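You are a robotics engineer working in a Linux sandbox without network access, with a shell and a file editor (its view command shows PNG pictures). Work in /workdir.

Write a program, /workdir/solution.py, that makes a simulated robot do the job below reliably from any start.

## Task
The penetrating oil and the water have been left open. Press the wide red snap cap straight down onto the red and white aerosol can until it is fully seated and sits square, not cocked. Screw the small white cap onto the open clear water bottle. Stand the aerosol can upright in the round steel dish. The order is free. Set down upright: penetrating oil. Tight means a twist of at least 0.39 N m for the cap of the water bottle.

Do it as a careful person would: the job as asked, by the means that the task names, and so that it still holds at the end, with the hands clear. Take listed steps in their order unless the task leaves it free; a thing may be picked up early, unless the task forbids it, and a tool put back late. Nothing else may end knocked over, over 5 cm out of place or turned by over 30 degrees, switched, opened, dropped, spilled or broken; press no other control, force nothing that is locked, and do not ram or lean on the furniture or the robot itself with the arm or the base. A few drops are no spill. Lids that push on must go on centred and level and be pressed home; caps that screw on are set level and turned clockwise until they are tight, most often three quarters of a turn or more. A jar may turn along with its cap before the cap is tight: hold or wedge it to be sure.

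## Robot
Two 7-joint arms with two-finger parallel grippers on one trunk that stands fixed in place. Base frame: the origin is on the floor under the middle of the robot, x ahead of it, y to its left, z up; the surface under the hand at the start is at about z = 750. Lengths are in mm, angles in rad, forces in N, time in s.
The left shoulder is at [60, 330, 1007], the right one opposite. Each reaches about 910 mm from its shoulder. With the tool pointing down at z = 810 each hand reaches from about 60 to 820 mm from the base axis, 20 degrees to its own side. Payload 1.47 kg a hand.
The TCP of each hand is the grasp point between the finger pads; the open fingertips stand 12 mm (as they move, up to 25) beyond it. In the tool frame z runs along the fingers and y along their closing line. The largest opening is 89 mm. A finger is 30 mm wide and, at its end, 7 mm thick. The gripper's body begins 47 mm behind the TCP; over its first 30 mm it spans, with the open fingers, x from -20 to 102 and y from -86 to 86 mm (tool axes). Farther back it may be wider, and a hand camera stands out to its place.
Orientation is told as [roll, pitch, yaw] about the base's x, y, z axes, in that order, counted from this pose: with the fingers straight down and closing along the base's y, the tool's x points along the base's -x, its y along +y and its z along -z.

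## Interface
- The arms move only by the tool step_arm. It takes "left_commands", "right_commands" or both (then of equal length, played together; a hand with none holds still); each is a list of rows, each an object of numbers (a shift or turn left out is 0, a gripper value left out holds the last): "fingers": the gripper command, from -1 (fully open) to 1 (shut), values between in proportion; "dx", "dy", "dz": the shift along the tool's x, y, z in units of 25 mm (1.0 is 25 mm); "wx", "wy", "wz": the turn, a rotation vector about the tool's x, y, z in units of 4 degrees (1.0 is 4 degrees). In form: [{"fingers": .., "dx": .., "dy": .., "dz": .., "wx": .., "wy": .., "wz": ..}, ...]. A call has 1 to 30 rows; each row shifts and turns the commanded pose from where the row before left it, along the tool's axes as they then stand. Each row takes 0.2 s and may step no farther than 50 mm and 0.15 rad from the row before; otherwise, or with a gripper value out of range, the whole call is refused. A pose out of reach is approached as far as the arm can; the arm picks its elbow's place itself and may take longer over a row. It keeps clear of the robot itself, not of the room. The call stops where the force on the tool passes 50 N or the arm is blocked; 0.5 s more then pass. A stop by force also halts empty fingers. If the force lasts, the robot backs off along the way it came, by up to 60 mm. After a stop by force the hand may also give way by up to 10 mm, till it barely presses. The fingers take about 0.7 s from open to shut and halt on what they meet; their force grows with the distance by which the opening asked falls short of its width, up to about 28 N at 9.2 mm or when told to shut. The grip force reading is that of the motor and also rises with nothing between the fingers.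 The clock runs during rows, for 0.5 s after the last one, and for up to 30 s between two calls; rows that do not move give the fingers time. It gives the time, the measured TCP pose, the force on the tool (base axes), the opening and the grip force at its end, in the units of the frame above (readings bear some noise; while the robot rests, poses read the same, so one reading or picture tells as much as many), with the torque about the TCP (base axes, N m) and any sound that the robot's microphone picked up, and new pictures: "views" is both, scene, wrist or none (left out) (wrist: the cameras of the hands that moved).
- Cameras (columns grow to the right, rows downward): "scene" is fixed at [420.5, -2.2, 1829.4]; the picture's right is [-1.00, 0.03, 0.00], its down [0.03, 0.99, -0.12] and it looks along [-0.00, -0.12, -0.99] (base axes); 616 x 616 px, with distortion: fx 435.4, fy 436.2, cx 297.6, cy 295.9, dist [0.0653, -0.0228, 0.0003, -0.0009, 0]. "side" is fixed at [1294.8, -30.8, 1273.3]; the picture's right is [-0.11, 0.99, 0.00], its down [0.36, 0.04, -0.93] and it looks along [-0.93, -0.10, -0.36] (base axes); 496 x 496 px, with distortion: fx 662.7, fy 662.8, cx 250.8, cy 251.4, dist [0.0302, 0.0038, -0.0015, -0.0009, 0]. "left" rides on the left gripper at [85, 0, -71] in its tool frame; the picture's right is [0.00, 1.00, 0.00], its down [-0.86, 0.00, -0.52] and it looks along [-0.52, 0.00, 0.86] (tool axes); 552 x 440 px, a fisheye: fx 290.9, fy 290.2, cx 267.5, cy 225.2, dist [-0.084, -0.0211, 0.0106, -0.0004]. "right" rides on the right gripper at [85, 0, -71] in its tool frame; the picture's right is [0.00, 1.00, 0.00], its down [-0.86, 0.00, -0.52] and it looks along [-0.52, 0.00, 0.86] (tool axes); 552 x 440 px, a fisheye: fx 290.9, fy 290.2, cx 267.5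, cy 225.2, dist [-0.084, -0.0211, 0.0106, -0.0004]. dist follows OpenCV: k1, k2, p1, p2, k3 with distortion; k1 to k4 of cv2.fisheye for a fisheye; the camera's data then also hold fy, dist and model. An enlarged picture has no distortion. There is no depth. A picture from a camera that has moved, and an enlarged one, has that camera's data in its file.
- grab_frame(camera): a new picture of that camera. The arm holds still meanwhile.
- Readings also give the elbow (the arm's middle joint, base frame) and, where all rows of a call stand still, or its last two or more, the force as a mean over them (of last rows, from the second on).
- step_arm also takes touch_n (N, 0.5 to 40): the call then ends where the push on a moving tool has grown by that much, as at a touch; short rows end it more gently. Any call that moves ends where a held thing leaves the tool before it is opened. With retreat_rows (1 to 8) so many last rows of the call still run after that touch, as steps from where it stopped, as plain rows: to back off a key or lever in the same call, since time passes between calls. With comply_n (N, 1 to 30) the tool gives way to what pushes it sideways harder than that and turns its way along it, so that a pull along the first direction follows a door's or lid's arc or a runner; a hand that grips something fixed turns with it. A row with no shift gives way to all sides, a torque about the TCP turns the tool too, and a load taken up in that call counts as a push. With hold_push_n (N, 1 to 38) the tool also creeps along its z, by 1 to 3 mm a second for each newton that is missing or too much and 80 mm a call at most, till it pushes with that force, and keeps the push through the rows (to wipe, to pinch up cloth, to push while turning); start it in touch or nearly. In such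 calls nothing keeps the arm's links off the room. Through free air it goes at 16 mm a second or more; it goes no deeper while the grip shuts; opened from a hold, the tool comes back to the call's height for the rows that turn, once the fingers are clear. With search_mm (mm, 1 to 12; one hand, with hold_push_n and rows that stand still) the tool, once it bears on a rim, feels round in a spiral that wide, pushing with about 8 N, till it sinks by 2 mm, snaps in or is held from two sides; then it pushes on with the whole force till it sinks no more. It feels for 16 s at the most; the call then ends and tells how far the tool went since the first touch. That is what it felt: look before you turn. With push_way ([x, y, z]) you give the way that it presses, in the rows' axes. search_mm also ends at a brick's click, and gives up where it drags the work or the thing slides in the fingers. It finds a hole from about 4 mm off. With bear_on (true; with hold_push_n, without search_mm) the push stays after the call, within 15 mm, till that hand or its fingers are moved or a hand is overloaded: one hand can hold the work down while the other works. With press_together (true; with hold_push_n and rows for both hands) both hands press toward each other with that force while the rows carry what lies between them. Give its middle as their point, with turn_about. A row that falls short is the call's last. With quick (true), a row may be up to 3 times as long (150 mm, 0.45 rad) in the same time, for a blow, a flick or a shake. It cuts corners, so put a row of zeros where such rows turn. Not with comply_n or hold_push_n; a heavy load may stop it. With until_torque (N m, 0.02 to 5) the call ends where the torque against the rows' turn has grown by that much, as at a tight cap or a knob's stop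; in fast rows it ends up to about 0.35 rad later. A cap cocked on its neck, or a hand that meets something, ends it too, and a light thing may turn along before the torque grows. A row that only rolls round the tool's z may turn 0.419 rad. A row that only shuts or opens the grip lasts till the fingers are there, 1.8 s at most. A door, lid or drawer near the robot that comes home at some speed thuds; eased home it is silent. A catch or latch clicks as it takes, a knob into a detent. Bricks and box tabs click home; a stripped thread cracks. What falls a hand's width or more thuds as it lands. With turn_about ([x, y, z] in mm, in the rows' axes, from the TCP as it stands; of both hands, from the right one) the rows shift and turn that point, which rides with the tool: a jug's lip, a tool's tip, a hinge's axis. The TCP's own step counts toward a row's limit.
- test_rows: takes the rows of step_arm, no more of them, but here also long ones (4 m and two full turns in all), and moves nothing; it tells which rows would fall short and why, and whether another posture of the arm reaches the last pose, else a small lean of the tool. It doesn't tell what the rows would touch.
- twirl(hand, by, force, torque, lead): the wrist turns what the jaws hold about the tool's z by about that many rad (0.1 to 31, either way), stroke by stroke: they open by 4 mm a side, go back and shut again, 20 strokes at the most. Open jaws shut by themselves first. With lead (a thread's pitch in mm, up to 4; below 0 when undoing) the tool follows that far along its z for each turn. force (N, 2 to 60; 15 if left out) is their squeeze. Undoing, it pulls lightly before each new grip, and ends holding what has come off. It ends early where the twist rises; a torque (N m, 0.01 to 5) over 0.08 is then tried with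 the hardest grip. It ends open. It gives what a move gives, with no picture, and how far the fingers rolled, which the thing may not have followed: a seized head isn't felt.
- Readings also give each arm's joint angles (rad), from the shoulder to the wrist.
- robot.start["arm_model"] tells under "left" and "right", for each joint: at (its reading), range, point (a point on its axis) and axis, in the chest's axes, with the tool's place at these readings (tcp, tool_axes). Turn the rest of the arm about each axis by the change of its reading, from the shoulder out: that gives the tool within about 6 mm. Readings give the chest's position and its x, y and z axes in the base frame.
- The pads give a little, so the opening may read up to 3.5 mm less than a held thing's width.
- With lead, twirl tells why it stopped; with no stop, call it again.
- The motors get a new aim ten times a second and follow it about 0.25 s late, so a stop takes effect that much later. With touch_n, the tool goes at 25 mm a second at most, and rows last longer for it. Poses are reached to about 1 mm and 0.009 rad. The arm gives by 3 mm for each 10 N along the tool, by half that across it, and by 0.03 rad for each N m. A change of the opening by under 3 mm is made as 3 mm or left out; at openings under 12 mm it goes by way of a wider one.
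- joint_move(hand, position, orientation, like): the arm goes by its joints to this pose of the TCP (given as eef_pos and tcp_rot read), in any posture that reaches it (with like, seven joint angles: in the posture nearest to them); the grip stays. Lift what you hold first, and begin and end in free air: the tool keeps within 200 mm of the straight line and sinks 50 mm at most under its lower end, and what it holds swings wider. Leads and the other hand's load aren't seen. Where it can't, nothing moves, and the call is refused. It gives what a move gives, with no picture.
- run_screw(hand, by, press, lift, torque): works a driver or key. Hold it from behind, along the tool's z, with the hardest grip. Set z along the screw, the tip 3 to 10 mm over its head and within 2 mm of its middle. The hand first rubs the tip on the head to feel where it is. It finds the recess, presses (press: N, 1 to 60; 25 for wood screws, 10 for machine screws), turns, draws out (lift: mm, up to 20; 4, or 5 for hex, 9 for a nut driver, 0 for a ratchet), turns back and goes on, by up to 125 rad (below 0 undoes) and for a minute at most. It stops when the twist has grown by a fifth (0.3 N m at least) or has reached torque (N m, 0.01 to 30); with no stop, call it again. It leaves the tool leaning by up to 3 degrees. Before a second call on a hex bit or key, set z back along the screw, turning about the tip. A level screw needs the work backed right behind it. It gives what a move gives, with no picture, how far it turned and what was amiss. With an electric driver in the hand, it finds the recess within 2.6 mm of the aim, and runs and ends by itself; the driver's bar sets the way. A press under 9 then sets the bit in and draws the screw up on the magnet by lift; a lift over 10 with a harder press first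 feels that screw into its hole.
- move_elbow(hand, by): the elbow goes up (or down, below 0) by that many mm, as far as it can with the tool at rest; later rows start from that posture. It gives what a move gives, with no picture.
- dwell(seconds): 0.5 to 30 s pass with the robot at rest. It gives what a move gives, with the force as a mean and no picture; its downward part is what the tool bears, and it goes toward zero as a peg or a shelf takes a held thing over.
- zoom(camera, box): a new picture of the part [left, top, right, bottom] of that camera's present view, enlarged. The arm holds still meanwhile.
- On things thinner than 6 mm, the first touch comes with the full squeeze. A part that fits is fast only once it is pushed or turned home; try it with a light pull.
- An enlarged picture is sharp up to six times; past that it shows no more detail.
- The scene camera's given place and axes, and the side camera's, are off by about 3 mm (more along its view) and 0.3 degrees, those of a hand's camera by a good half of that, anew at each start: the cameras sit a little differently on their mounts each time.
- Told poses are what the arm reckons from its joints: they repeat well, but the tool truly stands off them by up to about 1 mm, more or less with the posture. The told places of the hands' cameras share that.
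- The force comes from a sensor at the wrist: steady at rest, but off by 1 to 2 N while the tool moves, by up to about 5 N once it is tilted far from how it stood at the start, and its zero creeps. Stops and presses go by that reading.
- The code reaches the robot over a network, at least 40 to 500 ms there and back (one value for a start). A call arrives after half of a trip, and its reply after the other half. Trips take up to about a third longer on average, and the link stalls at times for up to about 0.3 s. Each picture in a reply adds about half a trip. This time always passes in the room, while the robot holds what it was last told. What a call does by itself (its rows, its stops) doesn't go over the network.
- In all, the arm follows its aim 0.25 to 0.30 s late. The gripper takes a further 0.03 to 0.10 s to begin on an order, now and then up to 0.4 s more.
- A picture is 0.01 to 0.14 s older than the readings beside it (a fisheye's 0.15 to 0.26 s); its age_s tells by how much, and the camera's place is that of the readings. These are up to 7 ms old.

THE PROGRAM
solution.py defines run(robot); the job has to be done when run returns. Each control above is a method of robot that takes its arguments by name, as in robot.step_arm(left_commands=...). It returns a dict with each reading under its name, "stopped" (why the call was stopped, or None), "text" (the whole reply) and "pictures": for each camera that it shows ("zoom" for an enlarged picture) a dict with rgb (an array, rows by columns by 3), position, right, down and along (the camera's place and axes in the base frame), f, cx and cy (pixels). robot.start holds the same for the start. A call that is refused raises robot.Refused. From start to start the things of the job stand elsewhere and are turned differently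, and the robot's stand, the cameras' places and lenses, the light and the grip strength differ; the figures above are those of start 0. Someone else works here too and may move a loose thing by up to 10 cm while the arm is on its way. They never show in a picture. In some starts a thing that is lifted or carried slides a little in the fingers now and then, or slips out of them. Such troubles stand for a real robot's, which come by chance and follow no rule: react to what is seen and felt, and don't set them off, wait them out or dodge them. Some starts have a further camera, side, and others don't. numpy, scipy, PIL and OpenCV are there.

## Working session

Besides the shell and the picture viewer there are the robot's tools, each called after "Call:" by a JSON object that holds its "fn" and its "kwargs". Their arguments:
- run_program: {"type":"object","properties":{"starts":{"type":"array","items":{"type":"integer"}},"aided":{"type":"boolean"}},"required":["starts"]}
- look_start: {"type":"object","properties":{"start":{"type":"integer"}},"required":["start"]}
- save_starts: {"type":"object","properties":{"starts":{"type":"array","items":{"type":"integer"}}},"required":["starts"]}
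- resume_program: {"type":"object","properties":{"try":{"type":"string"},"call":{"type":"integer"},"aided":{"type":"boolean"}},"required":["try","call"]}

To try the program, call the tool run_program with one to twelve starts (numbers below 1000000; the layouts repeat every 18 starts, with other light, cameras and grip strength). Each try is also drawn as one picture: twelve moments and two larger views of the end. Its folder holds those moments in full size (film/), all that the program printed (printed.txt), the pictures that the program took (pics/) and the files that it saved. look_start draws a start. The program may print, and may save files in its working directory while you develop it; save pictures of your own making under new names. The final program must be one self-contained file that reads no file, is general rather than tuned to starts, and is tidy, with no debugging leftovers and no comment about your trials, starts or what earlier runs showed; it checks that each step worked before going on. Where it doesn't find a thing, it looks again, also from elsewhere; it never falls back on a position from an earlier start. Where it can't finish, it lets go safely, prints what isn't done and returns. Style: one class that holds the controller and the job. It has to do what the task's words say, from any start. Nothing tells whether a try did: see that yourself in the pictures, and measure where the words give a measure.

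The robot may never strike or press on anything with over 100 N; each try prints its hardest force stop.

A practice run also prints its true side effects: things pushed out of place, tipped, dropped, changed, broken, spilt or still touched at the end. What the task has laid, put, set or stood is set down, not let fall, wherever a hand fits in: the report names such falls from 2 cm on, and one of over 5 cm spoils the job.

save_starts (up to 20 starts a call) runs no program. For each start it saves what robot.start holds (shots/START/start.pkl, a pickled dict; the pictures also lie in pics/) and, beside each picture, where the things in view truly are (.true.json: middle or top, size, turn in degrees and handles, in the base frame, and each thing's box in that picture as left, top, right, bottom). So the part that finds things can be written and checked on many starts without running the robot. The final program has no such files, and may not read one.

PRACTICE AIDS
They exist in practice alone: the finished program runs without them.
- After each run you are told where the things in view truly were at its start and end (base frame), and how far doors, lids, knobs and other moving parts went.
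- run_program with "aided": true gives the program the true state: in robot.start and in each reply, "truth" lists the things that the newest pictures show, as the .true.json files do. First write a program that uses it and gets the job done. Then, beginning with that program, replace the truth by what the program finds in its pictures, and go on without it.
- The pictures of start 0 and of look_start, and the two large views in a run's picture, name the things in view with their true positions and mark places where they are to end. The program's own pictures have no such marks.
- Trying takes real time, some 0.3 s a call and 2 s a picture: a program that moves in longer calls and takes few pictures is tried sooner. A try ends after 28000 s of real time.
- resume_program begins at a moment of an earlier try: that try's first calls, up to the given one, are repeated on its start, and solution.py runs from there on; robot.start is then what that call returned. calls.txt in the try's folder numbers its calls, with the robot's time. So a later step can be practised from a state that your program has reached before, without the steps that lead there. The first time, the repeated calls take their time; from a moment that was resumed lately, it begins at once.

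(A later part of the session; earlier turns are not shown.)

```bash
cd /workdir; sed -n 1,480p dev/job.py
```

```text
"""Cap the water bottle, snap the lid onto the oil can and stand the can in the dish.

The job is a loop: survey the table, do one step, check it, clear the hands.  A step that goes wrong
raises RuntimeError; the hands then let go safely and the next survey shows what is left to do.

Lengths are in mm, angles in rad, forces in N.  A tool pose is (x, y, z, heading, tilt): the fingers lean
by the tilt from straight down toward the heading and always close along a level line.
"""
from types import SimpleNamespace

import cv2
import numpy as np
from scipy import ndimage, optimize
from scipy.spatial.transform import Rotation

HANDS = ('left', 'right')
TABLE = 750.0
UP = np.array([0.0, 0.0, 1.0])
RISE = np.array([0.0, 0.0, 1.0, 0.0, 0.0])
SPIN = np.array([0.0, 0.0, 0.0, 1.0, 0.0])
TOOL_DOWN = np.diag([-1.0, 1.0, -1.0])
OPEN = 89.0
CELL = 4.0
TABLE_GRID = np.stack(np.mgrid[120:1100:CELL, -640:640:CELL, TABLE:TABLE + 1], -1)[:, :, 0]

# Each thing as steps of (radius, height of the step's top) from its foot up.
PROFILES = {
    'can': ((32.5, 136), (17, 161)),
    'lid': ((33, 45.5),),
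    'capped can': ((33, 176),),
    'bottle': ((31, 145), (22, 165), (16, 188)),
    'cap': ((16, 16),),
    'capped bottle': ((31, 145), (22, 165), (16, 192)),
    'dish': ((75, 42),),
}
# Height over the support's foot at which a thing's foot rests on it.
SEATS = {'can': 131.0, 'bottle': 179.0, 'dish': 14.0}
# Grasps of an upright thing: tilt in degrees, TCP height over the foot, TCP setback from the axis, cost.
GRASPS = {
    'cap': ((0, 29.5, 0, 0), (22, 32, 0, 1), (40, 32.5, 0, 2), (-22, 32, 0, 1.5), (-33, 32.5, 0, 2.5)),
    'lid': ((0, 31, 0, 0), (20, 31, 0, 0.3), (35, 31, 0, 0.8), (50, 32, 0, 1.5), (-25, 31, 0, 3)),
    'can': ((0, 122, 0, 2), (65, 90, 7, 0), (78, 86, 4, 0.5)),
    'capped can': ((0, 136, 0, 0), (65, 92, 7, 0), (78, 88, 4, 0.5)),
    'bottle': ((-68, 112, -5, 0), (-58, 122, -9, 1), (-78, 118, -3, 0.5)),
}
# Colour cues: weights on the change of log red, green and blue across an outline; None takes any change.
RED, WHITE, PALE, LIGHT = (2.2, -3.2, 1.0), (-0.5, 0, 2.2), (-2.5, 0, 2.5), (0.7, 0.8, 0.9)
# What a thing shows, as cylinders: radius, heights of the ends, cue, how far in the cue holds, weight.
LOOKS = {
    'can': ((32.5, 0, 127, None, 3, 3), (8, 153, 161, LIGHT, 5, 2), (16.5, 149, 149, None, 1.5, 1)),
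    'lid': ((33, 0, 45.5, RED, 20, 1),),
    'capped can': ((33, 130.5, 176, RED, 20, 3), (33, 0, 176, None, 3, 1)),
    'bottle': ((16, 172, 173, WHITE, 1.5, 2), (13, 173, 173, WHITE, -1.5, 2), (31, 0, 135, PALE, 6, 1)),
    'cap': ((16, 0, 16, WHITE, 11, 1),),
    'capped bottle': ((16, 173, 192, WHITE, 11, 3), (31, 0, 135, PALE, 6, 1)),
    'dish': ((75, 42, 42, PALE, 25, 1), (75, 42, 42, LIGHT, 1.5, 1)),
}
THREAD_PITCH = 3.5
TIGHT, TIGHT_ENOUGH = 0.55, 0.45
LID_PRESS = 40.0
ROUNDS = 24


class Job:
    """The controller and the job."""

    def __init__(self, robot):
        self.robot = robot
        self.now = robot.start
        self.pictures = dict(robot.start['pictures'])
        self.random = np.random.default_rng(0)
        self.arms = {hand: self.arm_model(hand) for hand in HANDS}
        self.aim = {hand: self.tool(hand) for hand in HANDS}
        self.things = {}
        self.clearing = None
        self.sounds = ''
        self.snapped = False
        self.tight = False

    # ------------------------------------------------------------------ geometry

    @staticmethod
    def bearing(heading):
        """Level unit vectors."""
        return np.stack([np.cos(heading), np.sin(heading), np.zeros_like(heading)], -1)

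    def frame(self, pose):
        """The tool's axes, as columns, at these poses."""
        ahead, tilt = self.bearing(pose[..., 3]), pose[..., 4:5]
        x = np.cos(tilt) * ahead + np.sin(tilt) * UP
        z = np.sin(tilt) * ahead - np.cos(tilt) * UP
        return np.stack([x, np.cross(z, x), z], -1)

    @staticmethod
    def between(path, step, turn):
        """The paths (..., poses, 5) with poses filled in, at most a step and a turn apart."""
        filled = [path[..., :1, :]]
        for i in range(path.shape[-2] - 1):
            first, change = path[..., i:i + 1, :], np.diff(path[..., i:i + 2, :], axis=-2)
            need = max(np.linalg.norm(change[..., :3], axis=-1).max() / step,
                       np.linalg.norm(change[..., 3:], axis=-1).max() / turn)
            count = int(np.ceil(need - 1e-6))
            filled.append(first + change * np.linspace(0, 1, count + 1)[1:, None])
        return np.concatenate(filled, -2)

    @staticmethod
    def size(name):
        """A thing's radius and height."""
        return PROFILES[name][0][0], PROFILES[name][-1][1]

    def foot(self, name):
        thing = self.things[name]
        return thing.centre - thing.axis * self.size(name)[1] / 2

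    def upright(self, name):
        return self.things[name].axis[2] > 0.9

    def apart(self, one, other):
        return np.hypot(*(self.things[one].centre - self.things[other].centre)[:2])

    # ------------------------------------------------------------------ kinematics

    def arm_model(self, hand):
        model = self.now['arm_model'][hand]
        chest, axes = np.array(self.now['chest position']), np.array(self.now['chest axes'])
        points = np.array(model['point']) @ axes + chest
        lines = np.array(model['axis']) @ axes
        low, high = np.array(model['range']).T
        return SimpleNamespace(
            at=np.array(model['at']), low=low, high=high, points=points, shoulder=points[1],
            lines=lines / np.linalg.norm(lines, axis=1, keepdims=True),
            tcp=np.array(model['tcp']) @ axes + chest, frame=(np.array(model['tool_axes']) @ axes).T)

    def forward(self, hand, postures):
        """Tool places and axes, joint places and axes, and Jacobians for many postures."""
        arm = self.arms[hand]
        turn, shift = np.tile(np.eye(3), (len(postures), 1, 1)), np.zeros((len(postures), 3))
        points, lines = [], []
        for point, line, angle in zip(arm.points, arm.lines, (postures - arm.at).T):
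            points.append(turn @ point + shift)
            lines.append(turn @ line)
            turn = turn @ Rotation.from_rotvec(np.outer(angle, line)).as_matrix()
            shift = points[-1] - turn @ point
        tcp, points, lines = turn @ arm.tcp + shift, np.stack(points, 1), np.stack(lines, 1)
        jacobian = np.concatenate([np.cross(lines, tcp[:, None] - points) / 300, lines], 2).swapaxes(1, 2)
        return SimpleNamespace(tcp=tcp, frame=turn @ arm.frame, points=points, lines=lines, jacobian=jacobian)

    def inverse(self, hand, poses, postures, rounds):
        """Walk the postures to the poses by least joint motion, as the arm does; tell which arrived."""
        arm, frames = self.arms[hand], self.frame(poses)
        for _ in range(rounds):
            state = self.forward(hand, postures)
            trace = np.einsum('nij,nij->n', state.frame, frames)
            twist = np.cross(state.frame, frames, axis=1).sum(2) / np.sqrt(np.maximum(1 + trace, 1e-4))[:, None]
            error = np.hstack([(poses[:, :3] - state.tcp) / 300, twist])
            miss = np.linalg.norm(error, axis=1, keepdims=True)
            error *= 0.5 / np.maximum(miss, 0.5)
            across = state.jacobian.swapaxes(1, 2)
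            step = across @ np.linalg.solve(state.jacobian @ across + 1e-3 * np.eye(6), error[..., None])
            postures = np.clip(postures + step[..., 0], arm.low, arm.high)
        return postures, miss[:, 0] < 0.006

    # ------------------------------------------------------------------ clearances

    @staticmethod
    def hand_balls(width):
        """The hand as balls (x, y, z, radius) in tool axes: 8 for the fingers, then the body, the wrist last."""
        side, tip = width / 2, 25.5 - 13.5 * (width / OPEN) ** 2.8
        finger = np.array([(7, side + 4, tip - 8, 10), (-7, side + 4, tip - 8, 10),
                           (0, side + 7, tip - 28, 16), (0, side + 15, tip - 50, 14)])
        pair = np.array([(0, 42 + 0.4 * width, -35 - 0.35 * width, 12), (0, 30, -68, 24),
                         (0, 22, -95, 31), (0, 10, -130, 38)])
        middle = [(0, 0, -68, 24), (-42, 0, -91, 22), (-42, 0, -109, 22), (92, 0, -83, 24), (60, 0, -108, 14),
                  (0, 0, -170, 42), (0, 0, -210, 40), (0, 0, -245, 40)]
        mirror = (1, -1, 1, 1)
        return np.vstack([finger, finger * mirror, pair, pair * mirror, middle])

    @staticmethod
    def placed(balls, places, frames):
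        """Balls given in tool axes, in the base frame for each tool place."""
        centres = balls[..., :3] @ frames.swapaxes(-1, -2) + places[..., None, :]
        return np.concatenate([centres, np.broadcast_to(balls[..., 3:], centres.shape[:-1] + (1,))], -1)

    @staticmethod
    def arm_balls(state):
        """The upper arm (4 balls), the forearm (6) and the wrist (2) for each posture."""
        shoulder, elbow, wrist = state.points[:, 1], state.points[:, 3], state.points[:, 5]
        back = state.lines[:, 4] * np.sign(np.sum((elbow - wrist) * state.lines[:, 4], 1, keepdims=True))
        balls = [(shoulder + (elbow - shoulder) * part, 62) for part in (0, 0.33, 0.66, 1)]
        balls += [(wrist + back * length, 55) for length in (342, 275, 205, 155, 100, 50)]
        balls += [(wrist + state.lines[:, 5] * side, 45) for side in (-25, 25)]
        return np.stack([np.c_[centre, np.full(len(centre), radius)] for centre, radius in balls], 1)

    def body_balls(self, hand, posture):
        state = self.forward(hand, np.atleast_2d(posture))
        return np.hstack([self.arm_balls(state), self.placed(self.hand_balls(OPEN), state.tcp, state.frame)])

    def posts(self, skip):
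        """The things as upright cylinders (x, y, radius, top)."""
        posts = [(0, 0, 40, 2000)]
        for name, thing in self.things.items():
            if name in skip:
                continue
            radius, height = self.size(name)
            if self.upright(name):
                posts += [(*thing.centre[:2], step, self.foot(name)[2] + top) for step, top in PROFILES[name]]
            else:
                posts += [(*(thing.centre + thing.axis * along)[:2], 1.2 * radius, TABLE + 2 * radius)
                          for along in np.linspace(-0.35, 0.35, 4) * height]
        return posts

    @staticmethod
    def ramp(value, easy, least):
        """No cost from easy up, rising to 6 at the least value allowed."""
        return np.where(value < least, np.inf, 6 * (np.maximum(easy - value, 0) / (easy - least)) ** 2)

    def room_cost(self, balls, skip=(), easy=40):
        """The cost of each set of balls for its nearness to the things and for passing low over clutter."""
        x, y, z, radius = np.moveaxis(balls.reshape(len(balls), -1, 4), -1, 0).astype(np.float32)
        gap = np.full(len(balls), np.inf)
        for post_x, post_y, post_radius, top in self.posts(skip):
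            out, over = np.hypot(x - post_x, y - post_y) - post_radius, z - top
            distance = np.where((out > 0) & (over > 0), np.hypot(out, over), np.maximum(out, over))
            gap = np.minimum(gap, (distance - radius).min(1))
        within = np.clip((radius + 15 - self.free_room(x, y)) / 40, 0, 1)
        low = np.clip((TABLE + 220 - z + radius) / 150, 0, 1)
        return self.ramp(gap, easy, 8) + 5 * (within * low).max(1) + 15 * (within * low).mean(1)

    @staticmethod
    def ball_gap(balls, others):
        """The least gap between each set of balls (postures, balls, 4) and the other balls."""
        gap = np.full(len(balls), np.inf)
        for other in np.moveaxis(others, -2, 0):
            other = other[..., None, :]
            distance = np.linalg.norm(balls[..., :3] - other[..., :3], axis=-1) - balls[..., 3] - other[..., 3]
            gap = np.minimum(gap, distance.min(1))
        return gap

    def posture_cost(self, hand, postures, others, steered=True):
        """The cost of postures for strain and for nearness to the room, the own body and the other arm."""
        arm, state = self.arms[hand], self.forward(hand, postures)
        links, tool = self.arm_balls(state), self.placed(self.hand_balls(OPEN), state.tcp, state.frame)
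        moving = np.hstack([links[:, 4:], tool[:, 8:]])
        column = np.array([(*(arm.shoulder - UP * depth), 70) for depth in (0, 80, 160, 240)])
        own = np.minimum(self.ball_gap(moving[:, 3:], column), self.ball_gap(tool[:, :-3], links[:, :8]))
        slack = np.minimum(postures - arm.low, arm.high - postures).min(1)
        agility = np.linalg.eigvalsh(state.jacobian @ state.jacobian.swapaxes(1, 2))[:, 0].clip(0) ** 0.5
        strain = (self.ramp(slack, 0.55, 0.15) + self.ramp(agility, 0.24, 0.09)
                  + self.ramp(state.points[:, 3, 2] - arm.shoulder[2], 200, 40)) if steered else 0
        return (strain + self.ramp(own, 70, 20)
                + self.ramp(self.ball_gap(np.hstack([links, tool]), others), 60, 12)
                + self.ramp((moving[..., 2] - moving[..., 3]).min(1) - TABLE, 30, 8)
                + self.room_cost(links[:, 2:], easy=80))

    def sweep_cost(self, paths, balls, skip):
        """The room cost of balls, given in tool axes, along each path."""
        poses = self.between(paths, 45, 0.4)
        return self.room_cost(self.placed(balls, poses[..., :3], self.frame(poses)), skip)

    # ------------------------------------------------------------------ planning

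    def other_arm(self, hand):
        other = HANDS[hand == 'left']
        return self.body_balls(other, self.joints(other))[0]

    def choose(self, hand, paths, costs, others=None):
        """Of many tool paths, the cheapest that the arm can follow, with the postures along it; or None."""
        arm = self.arms[hand]
        others = self.other_arm(hand) if others is None else others
        wrist = paths[..., :3] - 247 * self.frame(paths)[..., 2]
        stretch = np.linalg.norm(wrist - arm.shoulder, axis=-1)
        rough = costs + self.ramp(-stretch.max(1), -600, -720) + self.ramp(stretch.min(1), 300, 150)
        index = np.argsort(rough)[:min(120, np.isfinite(rough).sum())].repeat(6)
        if not len(index):
            return None
        poses = self.between(paths[index], 90, 0.45)
        postures = self.random.uniform((-1.5, -0.5, -1, 1.2, -2.3, -0.8, -2.5), (1.5, 0.5, 1, 1.9, 2.3, 1.7, 2.5),
                                       (len(index), 7))
        worst, trail = np.zeros(len(index)), np.zeros(poses.shape[:2] + (7,))
        for i in range(poses.shape[1]):
            alive = np.flatnonzero(np.isfinite(worst))
            if not len(alive):
                return None
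            postures[alive], arrived = self.inverse(hand, poses[alive, i], postures[alive], 5 if i else 30)
            cost = np.where(arrived, self.posture_cost(hand, postures[alive], others), np.inf)
            worst[alive], trail[:, i] = np.maximum(worst[alive], cost), postures
        total = costs[index] + worst + 0.25 * np.linalg.norm(trail[:, 0] - self.joints(hand), axis=1)
        best = total.argmin()
        if not np.isfinite(total[best]):
            return None
        return SimpleNamespace(hand=hand, path=paths[index[best]], postures=trail[best], cost=total[best])

    @staticmethod
    def cheapest(plans):
        return min((plan for plan in plans if plan), key=lambda plan: plan.cost, default=None)

    def grasps(self, name, count, steep=False):
        """Random grasp poses for an upright thing, and their costs."""
        styles = np.array(GRASPS[name][:1] if steep else GRASPS[name], float)
        tilt, height, setback, cost = self.random.choice(styles, count).T
        heading = self.random.uniform(-np.pi, np.pi, count)
        places = self.foot(name) + np.outer(height, UP) - setback[:, None] * self.bearing(heading)
        return np.c_[places, heading, np.radians(tilt)], cost

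    def opening(self, name):
        return min(OPEN, 2 * self.size(name)[0] + 24)

    def load_balls(self, name, grasps):
        """The thing's surface as small balls in the tool axes of each grasp."""
        foot, top = np.split(self.rings(name, self.things[name], 0)[::2], 2)
        points = np.vstack([foot, (foot + top) / 2, top])
        local = (points - grasps[:, None, :3]) @ self.frame(grasps)
        return np.concatenate([local, np.zeros(local.shape[:2] + (1,))], -1)[:, None]

    def plan_carry(self, name, grasps, goals, lifts, costs, support=None, aside=0.0, hands=HANDS, others=None):
        """The best way to carry a thing from one of the grasps to its goal pose, at its lift over the grasp.

        The path's poses: entry, hover, grasp, lifted, raised, beside the goal, over it, goal, exit.
        """
        top = self.things[name].centre[2] + max(self.size(name)[1] * abs(self.things[name].axis[2]) / 2,
                                                self.size(name)[0] * (1 - abs(self.things[name].axis[2])))
        hover = grasps.copy()
        hover[:, 2] = top + 55
        over = goals.copy()
        over[:, 2] = grasps[:, 2] + lifts
        beside = over - aside * np.c_[self.bearing(over[:, 3]), np.zeros((len(over), 2))]
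        lifted = grasps + np.minimum(lifts, 30)[:, None] * RISE
        lean = self.random.choice((0, 0.5), len(grasps)) * (lifts > 100)
        raised = grasps + lifts[:, None] * RISE
        raised += lean[:, None] * (beside - raised)
        entry, leave = raised.copy(), goals.copy()
        entry[:, 2] = np.maximum(hover[:, 2], TABLE + 200)
        entry[:, 4] = grasps[:, 4]
        leave[:, 2] = np.maximum(goals[:, 2] + hover[:, 2] - grasps[:, 2], TABLE + 200)
        paths = np.stack([entry, hover, grasps, lifted, raised, beside, over, goals, leave], 1)
        hand = self.hand_balls(self.opening(name))
        costs = (costs + np.linalg.norm(np.diff(paths[:, 2:8, :3], axis=1), axis=2).sum(1) / 150
                 + 0.5 * np.abs(goals[:, 3] - grasps[:, 3])
                 + np.maximum(self.sweep_cost(paths[:, :7], hand, [name]),
                              self.sweep_cost(paths[:, 6:], hand, [name, support]))
                 + self.sweep_cost(paths[:, 3:7], self.load_balls(name, grasps), [name]) / 3)
        plan = self.cheapest(self.choose(hand, paths, costs, others) for hand in hands)
        if plan:
            plan.name = name
        return plan

    def moved_grasps(self, name, grasps, feet, swing):
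        """The poses that the grasps have when the upright thing stands on these feet, turned by up to a swing."""
        turn = self.random.uniform(-swing, swing, len(grasps))
        offsets = Rotation.from_rotvec(np.outer(turn, UP)).apply(grasps[:, :3] - self.foot(name))
        return np.c_[feet + offsets, grasps[:, 3] + turn, grasps[:, 4]]

    def plan_onto(self, name, support, aside, steep, **options):
        """The best way to set a thing on its support."""
        grasps, costs = self.grasps(name, 700, steep)
        goals = self.moved_grasps(name, grasps, self.foot(support) + SEATS[support] * UP, 1.3)
        lift = self.foot(support)[2] + self.size(support)[1] + 20 - self.foot(name)[2]
        lifts = np.full(len(grasps), max(lift, 20))
        return self.plan_carry(name, grasps, goals, lifts, costs, support, aside, **options)

    def free_spots(self, name, count, wish):
        """Random bare spots on the table for a thing, and their costs; wish gives a further cost of places."""
        centres = np.array([thing.centre for thing in self.things.values()])
        low, high = centres.min(0) + (50, -120, 0), centres.max(0) + (60, 120, 0)
        spots = self.random.uniform(low, high, (4000, 3)) * (1, 1, 0) + TABLE * UP
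        radius = self.size(name)[0]
        costs = wish(spots) + self.ramp(self.free_room(spots[:, 0], spots[:, 1]) - radius, 50, 12)
        for other, thing in self.things.items():
            if other != name:
                gap = np.hypot(*(spots - thing.centre)[:, :2].T) - radius - self.size(other)[0]
                costs += self.ramp(gap, 130 if self.size(other)[1] > 100 else 45, 20)
        best = self.random.choice(np.argsort(costs)[:150], count)
        return spots[best], costs[best]

    def reach_cost(self, spots, hands=HANDS):
        """The cost of places for being hard to reach from straight above."""
        reach = np.min([np.hypot(*(spots - self.arms[hand].shoulder)[:, :2].T) for hand in hands], 0)
        return self.ramp(-reach, -520, -640)

    def plan_shift(self, name, wish):
        """The best way to set an upright thing on a bare spot."""
        grasps, costs = self.grasps(name, 1500)
        spots, spot_costs = self.free_spots(name, len(grasps), wish)
        lifts = self.random.choice((18, 18, 65, 205), len(grasps))
        goals = self.moved_grasps(name, grasps, spots, 1.3)
        return self.plan_carry(name, grasps, goals, lifts, costs + spot_costs + lifts / 25)

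    def plan_hold(self, turner, holder):
        """Plans for one hand to watch and turn over the bottle's neck and for the other to hold the bottle."""
        foot = self.foot('bottle')
        outward = np.arctan2(*(foot - self.arms[turner].shoulder)[1::-1])
        turns = [(265, 1.57), (265, -1.57), (207, -1.57), (207, 1.57)]
        path = np.array([(*(foot + height * UP), outward + turn, 0) for height, turn in turns])
        watch = self.choose(turner, np.tile(path, (8, 1, 1)), np.zeros(8))
        if not watch:
            return None
        grasps, costs = self.grasps('bottle', 400)
        ready = grasps + 85 * np.c_[self.bearing(grasps[:, 3]), np.zeros((len(grasps), 2))]
        paths = np.stack([ready + 150 * RISE, ready, grasps], 1)
        costs = costs + self.sweep_cost(paths, self.hand_balls(OPEN), ['bottle'])
        if 'cap' in self.things:
            column = np.array([(*(self.things['cap'].centre + height * UP), 55) for height in range(40, 260, 50)])
            tool = self.placed(self.hand_balls(OPEN), grasps[:, :3], self.frame(grasps))
            costs += self.ramp(self.ball_gap(tool, column), 70, 10)
        turning = self.body_balls(turner, watch.postures[::3])
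        hold = self.choose(holder, paths, costs, turning[:, list(range(12)) + [-3, -2, -1]].reshape(-1, 4))
        if not hold:
            return None
        plan = SimpleNamespace(watch=watch, hold=hold, carry=None, cost=watch.cost + hold.cost)
        if 'cap' in self.things:
            holding = self.body_balls(holder, hold.postures[-1])[0]
            plan.carry = self.plan_onto('cap', 'bottle', 0, True, hands=[turner], others=holding)
            if not plan.carry:
                return None
            plan.cost += plan.carry.cost
        return plan

    # ------------------------------------------------------------------ moving

    def joints(self, hand):
        return np.array(self.now[hand + '_joint angles'])

    def tool(self, hand):
        """The measured place and axes of the tool."""
        turn = Rotation.from_euler('xyz', self.now[hand + '_tcp_rot']).as_matrix()
        return np.array(self.now[hand + '_eef_pos']), turn @ TOOL_DOWN

    def pose(self, hand, near=0.0):
        """The commanded pose, with its heading within half a turn of the given one."""
        place, frame = self.aim[hand]
        heading = np.arctan2(frame[0, 1], -frame[1, 1])
        heading = near + (heading - near + np.pi) % (2 * np.pi) - np.pi
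        return np.r_[place, heading, np.arctan2(frame[2, 0], -frame[2, 2])]

    def force(self, hand):
        """The tool's downward push."""
        return self.now[hand + '_ft_force'][2]

    def note(self, reply):
        """Keep a reply's readings; tell why the call was stopped, if it was."""
        self.now = reply
        self.sounds += str(reply.get('heard') or '')
        return reply['stopped']

    def step(self, hand, rows, **options):
        stopped = self.note(self.robot.step_arm(**{hand + '_commands': rows}, **options))
        if stopped:
            self.aim[hand] = self.tool(hand)
        if stopped and ('left the tool' in stopped or not options):
            raise RuntimeError(f'the {hand} hand was {stopped}')
        return bool(stopped)

    def move(self, hand, *poses, step=40.0, turn=0.12, rest=0, **options):
        """Go through the poses in straight lines; with options, tell whether they stopped the hand."""
        path = self.between(np.vstack([self.pose(hand, poses[0][3]), *poses]), step, turn)[1:]
        aims = [self.aim[hand]] + list(zip(path[:, :3], self.frame(path)))
        rows = []
        for (place, frame), (next_place, next_frame) in zip(aims, aims[1:]):
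            twist = Rotation.from_matrix(frame.T @ next_frame).as_rotvec(degrees=True)
            values = np.r_[(next_place - place) @ frame / 25, twist / 4]
            rows.append(dict(zip(('dx', 'dy', 'dz', 'wx', 'wy', 'wz'), values.tolist())))
        rows += [{}] * rest
        for first in range(0, len(rows), 30):
            if self.step(hand, rows[first:first + 30], **options):
                return True
        self.aim[hand] = aims[-1]
        place, frame = self.tool(hand)
        if np.linalg.norm(place - aims[-1][0]) > 10 + abs(self.force(hand)) or abs(frame - aims[-1][1]).max() > 0.15:
            self.aim[hand] = self.tool(hand)
            raise RuntimeError(f'the {hand} hand fell short of its aim')
        return False

    def creep(self, hand, *poses):
        """Go through the poses slowly, where nothing should be touched."""
        if self.move(hand, *poses, step=15, touch_n=6):
            raise RuntimeError(f'the {hand} hand touched something on its way')

    def lower(self, hand, pose, margin):
        """Come down from a margin over the pose till the hand bears on something; tell how high over the pose."""
        self.move(hand, pose + margin * RISE)
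```

```bash
cd /workdir; sed -n 480,940p dev/job.py
```

```text
        self.move(hand, pose + margin * RISE)
        if not self.move(hand, pose - 12 * RISE, step=3, touch_n=3.5):
            raise RuntimeError(f'the {hand} hand found nothing to bear on')
        return self.tool(hand)[0][2] - pose[2]

    def fingers(self, hand, width):
        self.step(hand, [{'fingers': float(np.clip(1 - 2 * width / OPEN, -1, 1))}])

    def check_grip(self, hand, name):
        width = self.now[hand + '_width'] - 2 * self.size(name)[0]
        if not -8.5 < width < 3:
            raise RuntimeError(f'the {hand} hand does not hold the {name}')

    def grip(self, hand, name):
        """Grip with the full force; the fingers stay wide of the can's nozzle even if the can slips."""
        self.fingers(hand, 54 if name == 'can' or name == 'capped can' else 0)
        self.check_grip(hand, name)

    def travel(self, hand, posture, pose=None):
        """Go by the joints to a posture, round whatever is in the way."""
        arm, start = self.arms[hand], self.joints(hand)
        if np.abs(posture - start).max() > 0.02:
            vias = (start + posture) / 2 + self.random.normal(size=(120, 7)) * np.linspace(0, 0.7, 120)[:, None]
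            vias = np.vstack([np.clip(vias, arm.low + 0.2, arm.high - 0.2), self.parked(hand)])
            parts = np.linspace(0, 1, 13)[1:, None]
            ways = np.hstack([start + parts * (vias - start)[:, None], vias[:, None] + parts * (posture - vias)[:, None]])
            flat = ways.reshape(-1, 7)
            state = self.forward(hand, flat)
            tool = self.placed(self.hand_balls(OPEN), state.tcp, state.frame)
            costs = self.posture_cost(hand, flat, self.other_arm(hand), False) + self.room_cost(tool, easy=70)
            costs += self.ramp(state.tcp[:, 2] - TABLE, 200, 100)
            lengths = np.linalg.norm(vias - start, axis=1) + np.linalg.norm(posture - vias, axis=1)
            totals = np.minimum(costs, 1e4).reshape(len(vias), -1).mean(1) * 4 + lengths
            best = totals.argmin()
            if np.isinf(costs.reshape(len(vias), -1)[best, 2:]).any():
                raise RuntimeError(f'the {hand} arm has no clear way')
            for first, last in ((start, vias[best]), (vias[best], posture)):
                count = int(np.abs(last - first).max() / 1.2) + 1
                for knot in np.linspace(first, last, count + 1)[1:]:
                    self.jump(hand, knot)
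        if pose is not None:
            self.move(hand, pose, rest=1)

    def jump(self, hand, posture):
        state = self.forward(hand, posture[None])
        place, frame = state.tcp[0], state.frame[0]
        angles = Rotation.from_matrix(frame @ TOOL_DOWN).as_euler('xyz')
        stopped = self.note(self.robot.joint_move(hand=hand, position=place.tolist(), orientation=angles.tolist(),
                                                  like=posture.tolist()))
        self.aim[hand] = self.tool(hand)
        if stopped:
            raise RuntimeError(f'the {hand} arm was {stopped}')

    def parked(self, hand):
        """A posture high at the arm's own side, out of the scene camera's sight of the table."""
        shoulder = self.arms[hand].shoulder
        side = np.sign(shoulder[1])
        pose = np.r_[shoulder + (250, 190 * side, 130), 0.65 * side, 0]
        return self.inverse(hand, pose[None], np.array([[0, 0, 0, 1.5, 0, 1.5, 0.0]]), 30)[0][0]

    def clear_hands(self):
        """Open the hands, lift them straight off whatever they held and park them, the higher one first."""
        for hand in sorted(HANDS, key=lambda hand: -self.tool(hand)[0][2]):
            if self.now[hand + '_width'] < OPEN - 3:
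                self.fingers(hand, OPEN)
            pose = self.pose(hand)
            tops = [top for x, y, _, top in self.posts(())[1:] if np.hypot(x - pose[0], y - pose[1]) < 130]
            height = max([TABLE + 150] + tops) + 50 - pose[2]
            if height > 5:
                try:
                    self.move(hand, pose + min(height, 40) * RISE, step=10)
                    self.move(hand, pose + height * RISE, step=30)
                except RuntimeError as trouble:
                    print(trouble)
            self.travel(hand, self.parked(hand))

    # ------------------------------------------------------------------ carrying

    def follow(self, hand, name, planned):
        """Look at a thing from the hand; the shift that a pose planned for its former centre needs."""
        self.things[name] = self.inspect(hand, name)
        shift = np.r_[(self.things[name].centre - planned)[:2], 0, 0, 0]
        if np.linalg.norm(shift) > 22:
            raise RuntimeError(f'the {name} has been moved')
        return shift

    def fetch(self, plan):
        """Take the plan's thing and bring it beside its goal."""
        hand, name, planned = plan.hand, plan.name, self.things[plan.name].centre
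        entry, hover, grasp = plan.path[:3]
        self.fingers(hand, self.opening(name))
        self.travel(hand, plan.postures[0], entry)
        self.creep(hand, hover)
        shift = self.follow(hand, name, planned)
        self.move(hand, hover + shift, rest=1)
        self.creep(hand, grasp + shift)
        self.grip(hand, name)
        plan.path[1:4] += shift
        plan.taken = self.things.pop(name)
        self.move(hand, *plan.path[3:6])
        self.check_grip(hand, name)

    def put_back(self, plan):
        """Set a thing that is still in the hand down where it was taken."""
        self.check_grip(plan.hand, plan.name)
        pose = self.pose(plan.hand, plan.path[6, 3])
        pose[2] = max(pose[2], plan.path[6, 2])
        self.move(plan.hand, pose, *plan.path[5:2:-1], step=25)
        self.lower(plan.hand, plan.path[2], plan.path[3, 2] - plan.path[2, 2])
        self.things[plan.name] = plan.taken

    def held_pose(self, plan, foot):
        """The tool pose that stands the held thing upright on a foot, from where the hand camera sees it held."""
        hand, name = plan.hand, plan.name
        frame = self.frame(plan.path[2])
        centre, axis = self.inspect_held(hand, name, (plan.taken.centre - plan.path[2, :3]) @ frame,
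                                         plan.taken.axis @ frame)
        pose = plan.path[7].copy()
        tilt = np.arctan2(axis[0], -axis[2])
        if abs(tilt - pose[4]) > 0.3:
            raise RuntimeError(f'the {name} has turned in the fingers')
        if abs(tilt - pose[4]) > 0.07:
            pose[4] = tilt
        pose[:3] = foot - self.frame(pose) @ (centre - axis * self.size(name)[1] / 2)
        return pose

    def set_onto(self, plan, support):
        """Carry a thing onto its support, looking at both on the way; it is still held at the end."""
        hand, planned = plan.hand, self.things[support].centre
        self.fetch(plan)
        try:
            self.follow(hand, support, planned)
            goal = self.held_pose(plan, self.foot(support) + SEATS[support] * UP)
            clear = self.size(support)[1] - SEATS[support]
            self.move(hand, self.pose(hand, goal[3]) * (1 - RISE) + (goal[2] + clear + 15) * RISE,
                      goal + (clear + 15) * RISE)
            self.check_grip(hand, plan.name)
            if self.lower(hand, goal, clear + 5) > 16:
                raise RuntimeError(f'the {plan.name} does not go onto the {support}')
        except RuntimeError as trouble:
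            print(trouble)
            self.put_back(plan)
            raise

    def shift(self, name, wish):
        """Set an upright thing on a bare spot."""
        plan = self.plan_shift(name, wish)
        if not plan:
            return False
        self.fetch(plan)
        self.lower(plan.hand, plan.path[7], min(plan.path[6, 2] - plan.path[7, 2], 35))
        self.things[name] = SimpleNamespace(axis=UP, centre=np.r_[plan.path[7, :2], plan.taken.centre[2]])
        return True

    # ------------------------------------------------------------------ the can

    def press_lid(self, hand, pose):
        """Press the middle of the lid with the shut fingertips, harder and harder, till it snaps home."""
        planned = self.things['capped can'].centre
        self.move(hand, pose)
        self.follow(hand, 'capped can', planned)
        self.fingers(hand, 0)
        fingertip = np.array([-14 if pose[4] > 0.05 else 0, 0, 25.5])
        top = self.foot('capped can') + self.size('capped can')[1] * UP
        pose = np.r_[top - self.frame(pose) @ fingertip, pose[3:]]
        self.move(hand, pose + 15 * RISE, rest=3)
        idle = self.force(hand)
        if abs(self.lower(hand, pose, 12)) > 6:
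            raise RuntimeError('the lid does not sit down on the can')
        touch = self.tool(hand)[0]
        for _ in range(20):
            push = self.force(hand) - idle
            if push > (22 if 'snap' in self.sounds else LID_PRESS):
                break
            drift = self.tool(hand)[0] - touch
            self.move(hand, self.pose(hand) - np.r_[0.7 * drift[:2], 2.5, 0, 0], rest=2)
        self.move(hand, pose + 25 * RISE, step=8)
        self.snapped = 'snap' in self.sounds

    def seat_lid(self):
        plan = self.plan_onto('lid', 'can', 85, False)
        if not plan:
            return False
        self.sounds = ''
        self.set_onto(plan, 'can')
        can = self.foot('can')
        del self.things['can']
        self.things['capped can'] = SimpleNamespace(axis=UP, centre=can + self.size('capped can')[1] / 2 * UP)
        self.fingers(plan.hand, OPEN)
        self.press_lid(plan.hand, self.pose(plan.hand) + 65 * RISE)
        return True

    def stand_can(self):
        """Stand the capped can in the dish, bringing it close first."""
        dish = self.things['dish'].centre
        plan = self.apart('capped can', 'dish') < 260 and self.plan_onto('capped can', 'dish', 100, True)
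        if not plan:
            return self.shift('capped can', lambda spots: self.reach_cost(spots)
                              + np.hypot(*(spots - dish)[:, :2].T) / 20)
        self.set_onto(plan, 'dish')
        self.things['capped can'] = SimpleNamespace(axis=UP, centre=np.r_[dish[:2], plan.taken.centre[2] + 14])
        return True

    # ------------------------------------------------------------------ the bottle

    def hold_bottle(self, plan):
        """Take hold of the bottle while the other hand watches it from above, then find its neck exactly."""
        turner, holder, planned = plan.watch.hand, plan.hold.hand, self.things['bottle'].centre
        entry, ready, grasp = plan.hold.path
        self.travel(holder, plan.hold.postures[0], entry)
        self.creep(holder, ready)
        self.travel(turner, plan.watch.postures[0], plan.watch.path[0])
        shift = self.follow(turner, 'bottle', planned)
        self.move(holder, ready + shift, grasp + shift, step=15)
        self.grip(holder, 'bottle')
        seen = []
        for pose in plan.watch.path[:2]:
            self.move(turner, pose + shift, rest=2)
            self.follow(turner, 'bottle', planned + shift[:3])
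            seen.append(self.things['bottle'].centre)
        self.things['bottle'].centre = np.mean(seen, 0)

    def seat_cap(self, plan):
        """Set the cap over the neck, feeling for it where it stays on the rim."""
        hand, seat = plan.hand, self.foot('bottle') + SEATS['bottle'] * UP
        self.fetch(plan)
        try:
            for _ in range(3):
                goal = self.held_pose(plan, seat)
                self.move(hand, goal + 22 * RISE)
                height = self.lower(hand, goal, 15)
                if height > 4.5:
                    self.step(hand, [{}] * 3, hold_push_n=8, search_mm=6)
                    self.aim[hand] = self.tool(hand)
                    height = self.tool(hand)[0][2] - goal[2]
                if height <= 4.5:
                    return
                self.move(hand, goal + 30 * RISE, step=10)
                self.check_grip(hand, 'cap')
            raise RuntimeError('the cap does not go onto the neck')
        except RuntimeError as trouble:
            print(trouble)
            self.put_back(plan)
            raise

    def twist(self, hand):
        """The torque with which the hand turns clockwise."""
        return self.now[hand + '_moment'][2]

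    def screw_cap(self, hand):
        """Turn the cap clockwise, stroke by stroke, till it is tight."""
        state = self.forward(hand, self.joints(hand)[None])
        outward = self.pose(hand)[3] + self.joints(hand)[6] * (state.lines[0, 6] @ state.frame[0, :, 2])
        self.fingers(hand, 48)
        self.move(hand, self.pose(hand) * (1 - SPIN) + outward * SPIN)
        foot, turned, stroke = self.foot('capped bottle'), 0.0, 2.8
        for _ in range(6):
            start = np.r_[foot + max(207.5 - THREAD_PITCH * turned / (2 * np.pi), 204.5) * UP, outward + stroke / 2, 0]
            self.fingers(hand, 48)
            self.move(hand, start, rest=2)
            self.grip(hand, 'cap')
            end = start - stroke * (SPIN + THREAD_PITCH / (2 * np.pi) * RISE)
            stopped = self.move(hand, end, turn=0.08, until_torque=0.35)
            turned += start[3] - self.pose(hand, outward)[3]
            if stopped:
                break
        else:
            raise RuntimeError('the cap turns without getting tight')
        self.move(hand, self.pose(hand), rest=3)
        for _ in range(10):
            self.move(hand, self.pose(hand) - 0.025 * SPIN, rest=3)
            if self.twist(hand) > TIGHT:
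                break
        self.tight = self.twist(hand) > TIGHT_ENOUGH
        print('turned', np.degrees(turned), self.twist(hand))
        self.fingers(hand, 48)

    def cap_bottle(self):
        plan = self.cheapest(self.plan_hold(*hands) for hands in (HANDS, HANDS[::-1]))
        if not plan:
            return False
        self.hold_bottle(plan)
        self.seat_cap(plan.carry)
        bottle = self.foot('bottle')
        del self.things['bottle']
        self.things['capped bottle'] = SimpleNamespace(axis=UP, centre=bottle + self.size('capped bottle')[1] / 2 * UP)
        self.screw_cap(plan.watch.hand)
        return True

    # ------------------------------------------------------------------ the job

    def advance(self):
        """Do the next step that can be done; False when nothing is left."""
        if not self.tight:
            if self.cap_bottle():
                return True
            bottle = self.things['bottle'].centre
            if self.shift('cap', lambda spots: self.reach_cost(spots) + np.hypot(*(spots - bottle)[:, :2].T) / 60):
                return True
        if 'lid' in self.things:
            return self.seat_lid()
        if self.apart('capped can', 'dish') > 30:
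            return self.stand_can()
        return False

    def run(self):
        for _ in range(ROUNDS):
            try:
                self.clear_hands()
                self.survey()
                if not self.advance():
                    return
            except (RuntimeError, self.robot.Refused) as trouble:
                print(trouble)

    # ------------------------------------------------------------------ seeing

    @staticmethod
    def project(picture, points):
        """Pixel places of points."""
        axes = np.array([picture['right'], picture['down'], picture['along']], np.float32)
        local = (points - np.asarray(picture['position'])).astype(np.float32) @ axes.T
        off = np.hypot(local[..., 0], local[..., 1]) + 1e-6
        bend = list(picture.get('dist', (0, 0)))
        if picture.get('model') == 'fisheye':
            slope = np.arctan2(off, local[..., 2])
        else:
            slope, bend = off / np.maximum(local[..., 2], off / 1.5), bend[:2]
        scale = slope * np.polyval(np.float32([*bend[::-1], 1]), slope ** 2) / off
        focus = np.float32([picture['f'], picture.get('fy', picture['f'])])
        return local[..., :2] * scale[..., None] * focus + np.float32([picture['cx'], picture['cy']])

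    @staticmethod
    def colours(picture, blur):
        """Logarithmic colours, whose differences depend neither on the light nor on the colour cast."""
        return np.log(cv2.GaussianBlur(picture['rgb'].astype(np.float32), (0, 0), blur) + 10)

    @staticmethod
    def sample(image, pixels):
        """The image at rows of pixel places; NaN outside it."""
        return cv2.remap(image, pixels.astype(np.float32), None, cv2.INTER_LINEAR, borderValue=(np.nan,) * 3)

    @staticmethod
    def outline(eye, bases, axes, radius, length):
        """Points in order round the outlines of cylinders as an eye sees them: far arc, side, near arc, side."""
        sight = eye - bases
        level = np.sum(sight * axes, 1, keepdims=True)
        toward = sight - level * axes + 1e-6
        distance = np.linalg.norm(toward, axis=1, keepdims=True)
        toward /= distance
        graze = np.arccos(np.minimum(radius / distance, 1))
        near = np.where(level > length / 2, length, 0.0)
        far = np.where(distance > radius, length - near, near)
        last = np.where(np.abs(level - length / 2) > length / 2, 2 * np.pi - graze, -graze)
        corners = np.array([(-graze, far), (graze, far), (graze, near), (last, near), (last, far)])
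        side = 5 if length > 2 * radius else 2
        parts = [np.arange(count) / count for count in (10, side, 16, side)]
        angle, height = np.concatenate([first + (second - first) * part
                                        for first, second, part in zip(corners, corners[1:], parts)], -1)[..., None]
        across = np.cross(axes, toward)
        return (bases[:, None] + height * axes[:, None]
                + radius * (np.cos(angle) * toward[:, None] + np.sin(angle) * across[:, None]))

    def match(self, picture, colours, name, centres, axes, gap, looks=None):
        """How well, from 0 to 1, the picture shows the thing at each pose, by the colours a gap off its outlines."""
        eye, total, looks = np.asarray(picture['position']), 0, looks or LOOKS[name]
        for radius, low, high, cue, depth, weight in looks:
            bases = centres + axes * (low - self.size(name)[1] / 2)
            points = self.outline(eye, bases, axes, radius, high - low)
            pixels = self.project(picture, points)
            along = np.roll(pixels, -1, 1) - np.roll(pixels, 1, 1)
            lengths = np.linalg.norm(along, axis=2) + 1e-6
            outward = along[..., ::-1] * np.float32((1, -1)) / lengths[..., None]
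            outward *= np.sign(np.sum(outward * (pixels - pixels.mean(1, keepdims=True)), (1, 2)) * depth)[:, None, None]
            outward *= picture['f'] / np.linalg.norm(points - eye, axis=2, keepdims=True)
            outside = self.sample(colours, pixels + gap * outward)
            for inset in (min(gap, abs(depth)), abs(depth)):
                change = self.sample(colours, pixels - inset * outward) - outside
                strength = 1.4 * np.linalg.norm(change, axis=2) if cue is None else change @ np.float32(cue)
                total += weight / 2 * np.sum(np.nan_to_num(np.tanh(strength)) * lengths, 1) / lengths.sum(1)
        return total / sum(look[-1] for look in looks)

    def softened(self, picture, centre, gap):
        """The picture's colours, blurred to suit a gap at a place."""
        return self.colours(picture, max(0.4 * gap * picture['f'] / np.linalg.norm(centre - picture['position']), 0.6))

    def fit(self, picture, name, thing, freedoms, gaps, looks=None):
        """Move a thing along its freedoms (shifts of its centre and axis) to where it fits the picture best."""
        centre, axis = thing.centre, thing.axis
        grid = np.stack(np.meshgrid(*[np.linspace(-1, 1, 5)] * len(freedoms)), -1).reshape(-1, len(freedoms))
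        for gap in gaps:
            colours = self.softened(picture, centre, gap)
            for reach in (1.5 * gap, 0.5 * gap):
                steps = reach * grid @ freedoms
                centres, axes = centre + steps[:, :3], axis + steps[:, 3:]
                axes /= np.linalg.norm(axes, axis=1, keepdims=True)
                scores = self.match(picture, colours, name, centres, axes, gap, looks)
                centre, axis = centres[scores.argmax()], axes[scores.argmax()]
        return SimpleNamespace(centre=centre, axis=axis, score=scores.max())

    def settle(self, picture, name, thing):
        """Fit a thing that stands or lies on the table to the picture."""
        freedoms = np.eye(6)[:2]
        if abs(thing.axis[2]) < 0.5:
            freedoms = np.vstack([freedoms, np.r_[0, 0, 0, np.cross(UP, thing.axis) * 2 / self.size(name)[1]]])
        return self.fit(picture, name, thing, freedoms, (4, 2, 1.2))

    def scan(self, picture, name, places, axes, step):
        """The likeliest few poses of a thing with its centre at one of the places and one of the axes."""
        pixels = self.project(picture, places)
        places = places[((pixels > 0) & (pixels < picture['rgb'].shape[1::-1])).all(1)]
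        if not len(places):
            return []
        colours = self.softened(picture, places.mean(0), step)
        scores = np.array([np.concatenate([self.match(picture, colours, name, part, np.tile(axis, (len(part), 1)), step)
                                           for part in np.array_split(places, len(places) // 4000 + 1)])
                           for axis in axes])
        found, best = [], scores.max(0)
        for _ in range(3):
            peak = best.argmax()
            found.append(SimpleNamespace(centre=places[peak], axis=axes[scores[:, peak].argmax()]))
            best[np.linalg.norm(places - places[peak], axis=1) < 20] = -1
        return [self.settle(picture, name, thing) for thing in found]

    def rings(self, name, thing, margin):
        """Points round a thing's foot and top, a margin outside it."""
        radius, height = self.size(name)
        side = np.cross(thing.axis, UP) if abs(thing.axis[2]) < 0.9 else np.array([1.0, 0, 0])
        ring = self.bearing(np.arange(12) * np.pi / 6)[:, :2] @ [side, np.cross(thing.axis, side)]
        return np.vstack([thing.centre + ring * (radius + margin) + thing.axis * end * (height / 2 + margin)
                          for end in (-1, 1)])

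    def map_clutter(self, picture):
        """Map how far each place on the table is from anything that is neither bare wood nor a thing of the job."""
        colours = self.colours(picture, 1.0)
        known = np.zeros(colours.shape[:2], np.uint8)
        for name, thing in self.things.items():
            outline = cv2.convexHull(self.project(picture, self.rings(name, thing, 14)))
            cv2.fillConvexPoly(known, outline.astype(np.int32), 1)
        pixels = self.project(picture, TABLE_GRID)
        table = self.sample(colours, pixels)
        warmth = table[..., :1] - table[..., 1:]
        grey = (warmth < np.nanpercentile(warmth, 70, axis=(0, 1)) - (0.3, 0.5)).all(-1)
        edges = cv2.morphologyEx(np.nan_to_num(table), cv2.MORPH_GRADIENT, np.ones((3, 3))).max(2) > 0.7
        clutter = grey | edges | np.isnan(table[..., 0])
        clutter &= ~(self.sample(known.astype(np.float32), pixels) > 0.5)
        clutter &= TABLE_GRID[..., 0] > min(thing.centre[0] for thing in self.things.values()) - 20
        clutter = ndimage.binary_opening(clutter, np.ones((2, 2)))
        self.clearing = ndimage.distance_transform_edt(~clutter) * CELL

    def free_room(self, x, y):
        """How far these places are from clutter."""
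        if self.clearing is None:
            return np.full(np.shape(x), 300.0)
        rows = np.clip((x - TABLE_GRID[0, 0, 0]) / CELL + 0.5, 0, TABLE_GRID.shape[0] - 1).astype(int)
        columns = np.clip((y - TABLE_GRID[0, 0, 1]) / CELL + 0.5, 0, TABLE_GRID.shape[1] - 1).astype(int)
        return self.clearing[rows, columns]


def run(robot):
    Job(robot).run()
```

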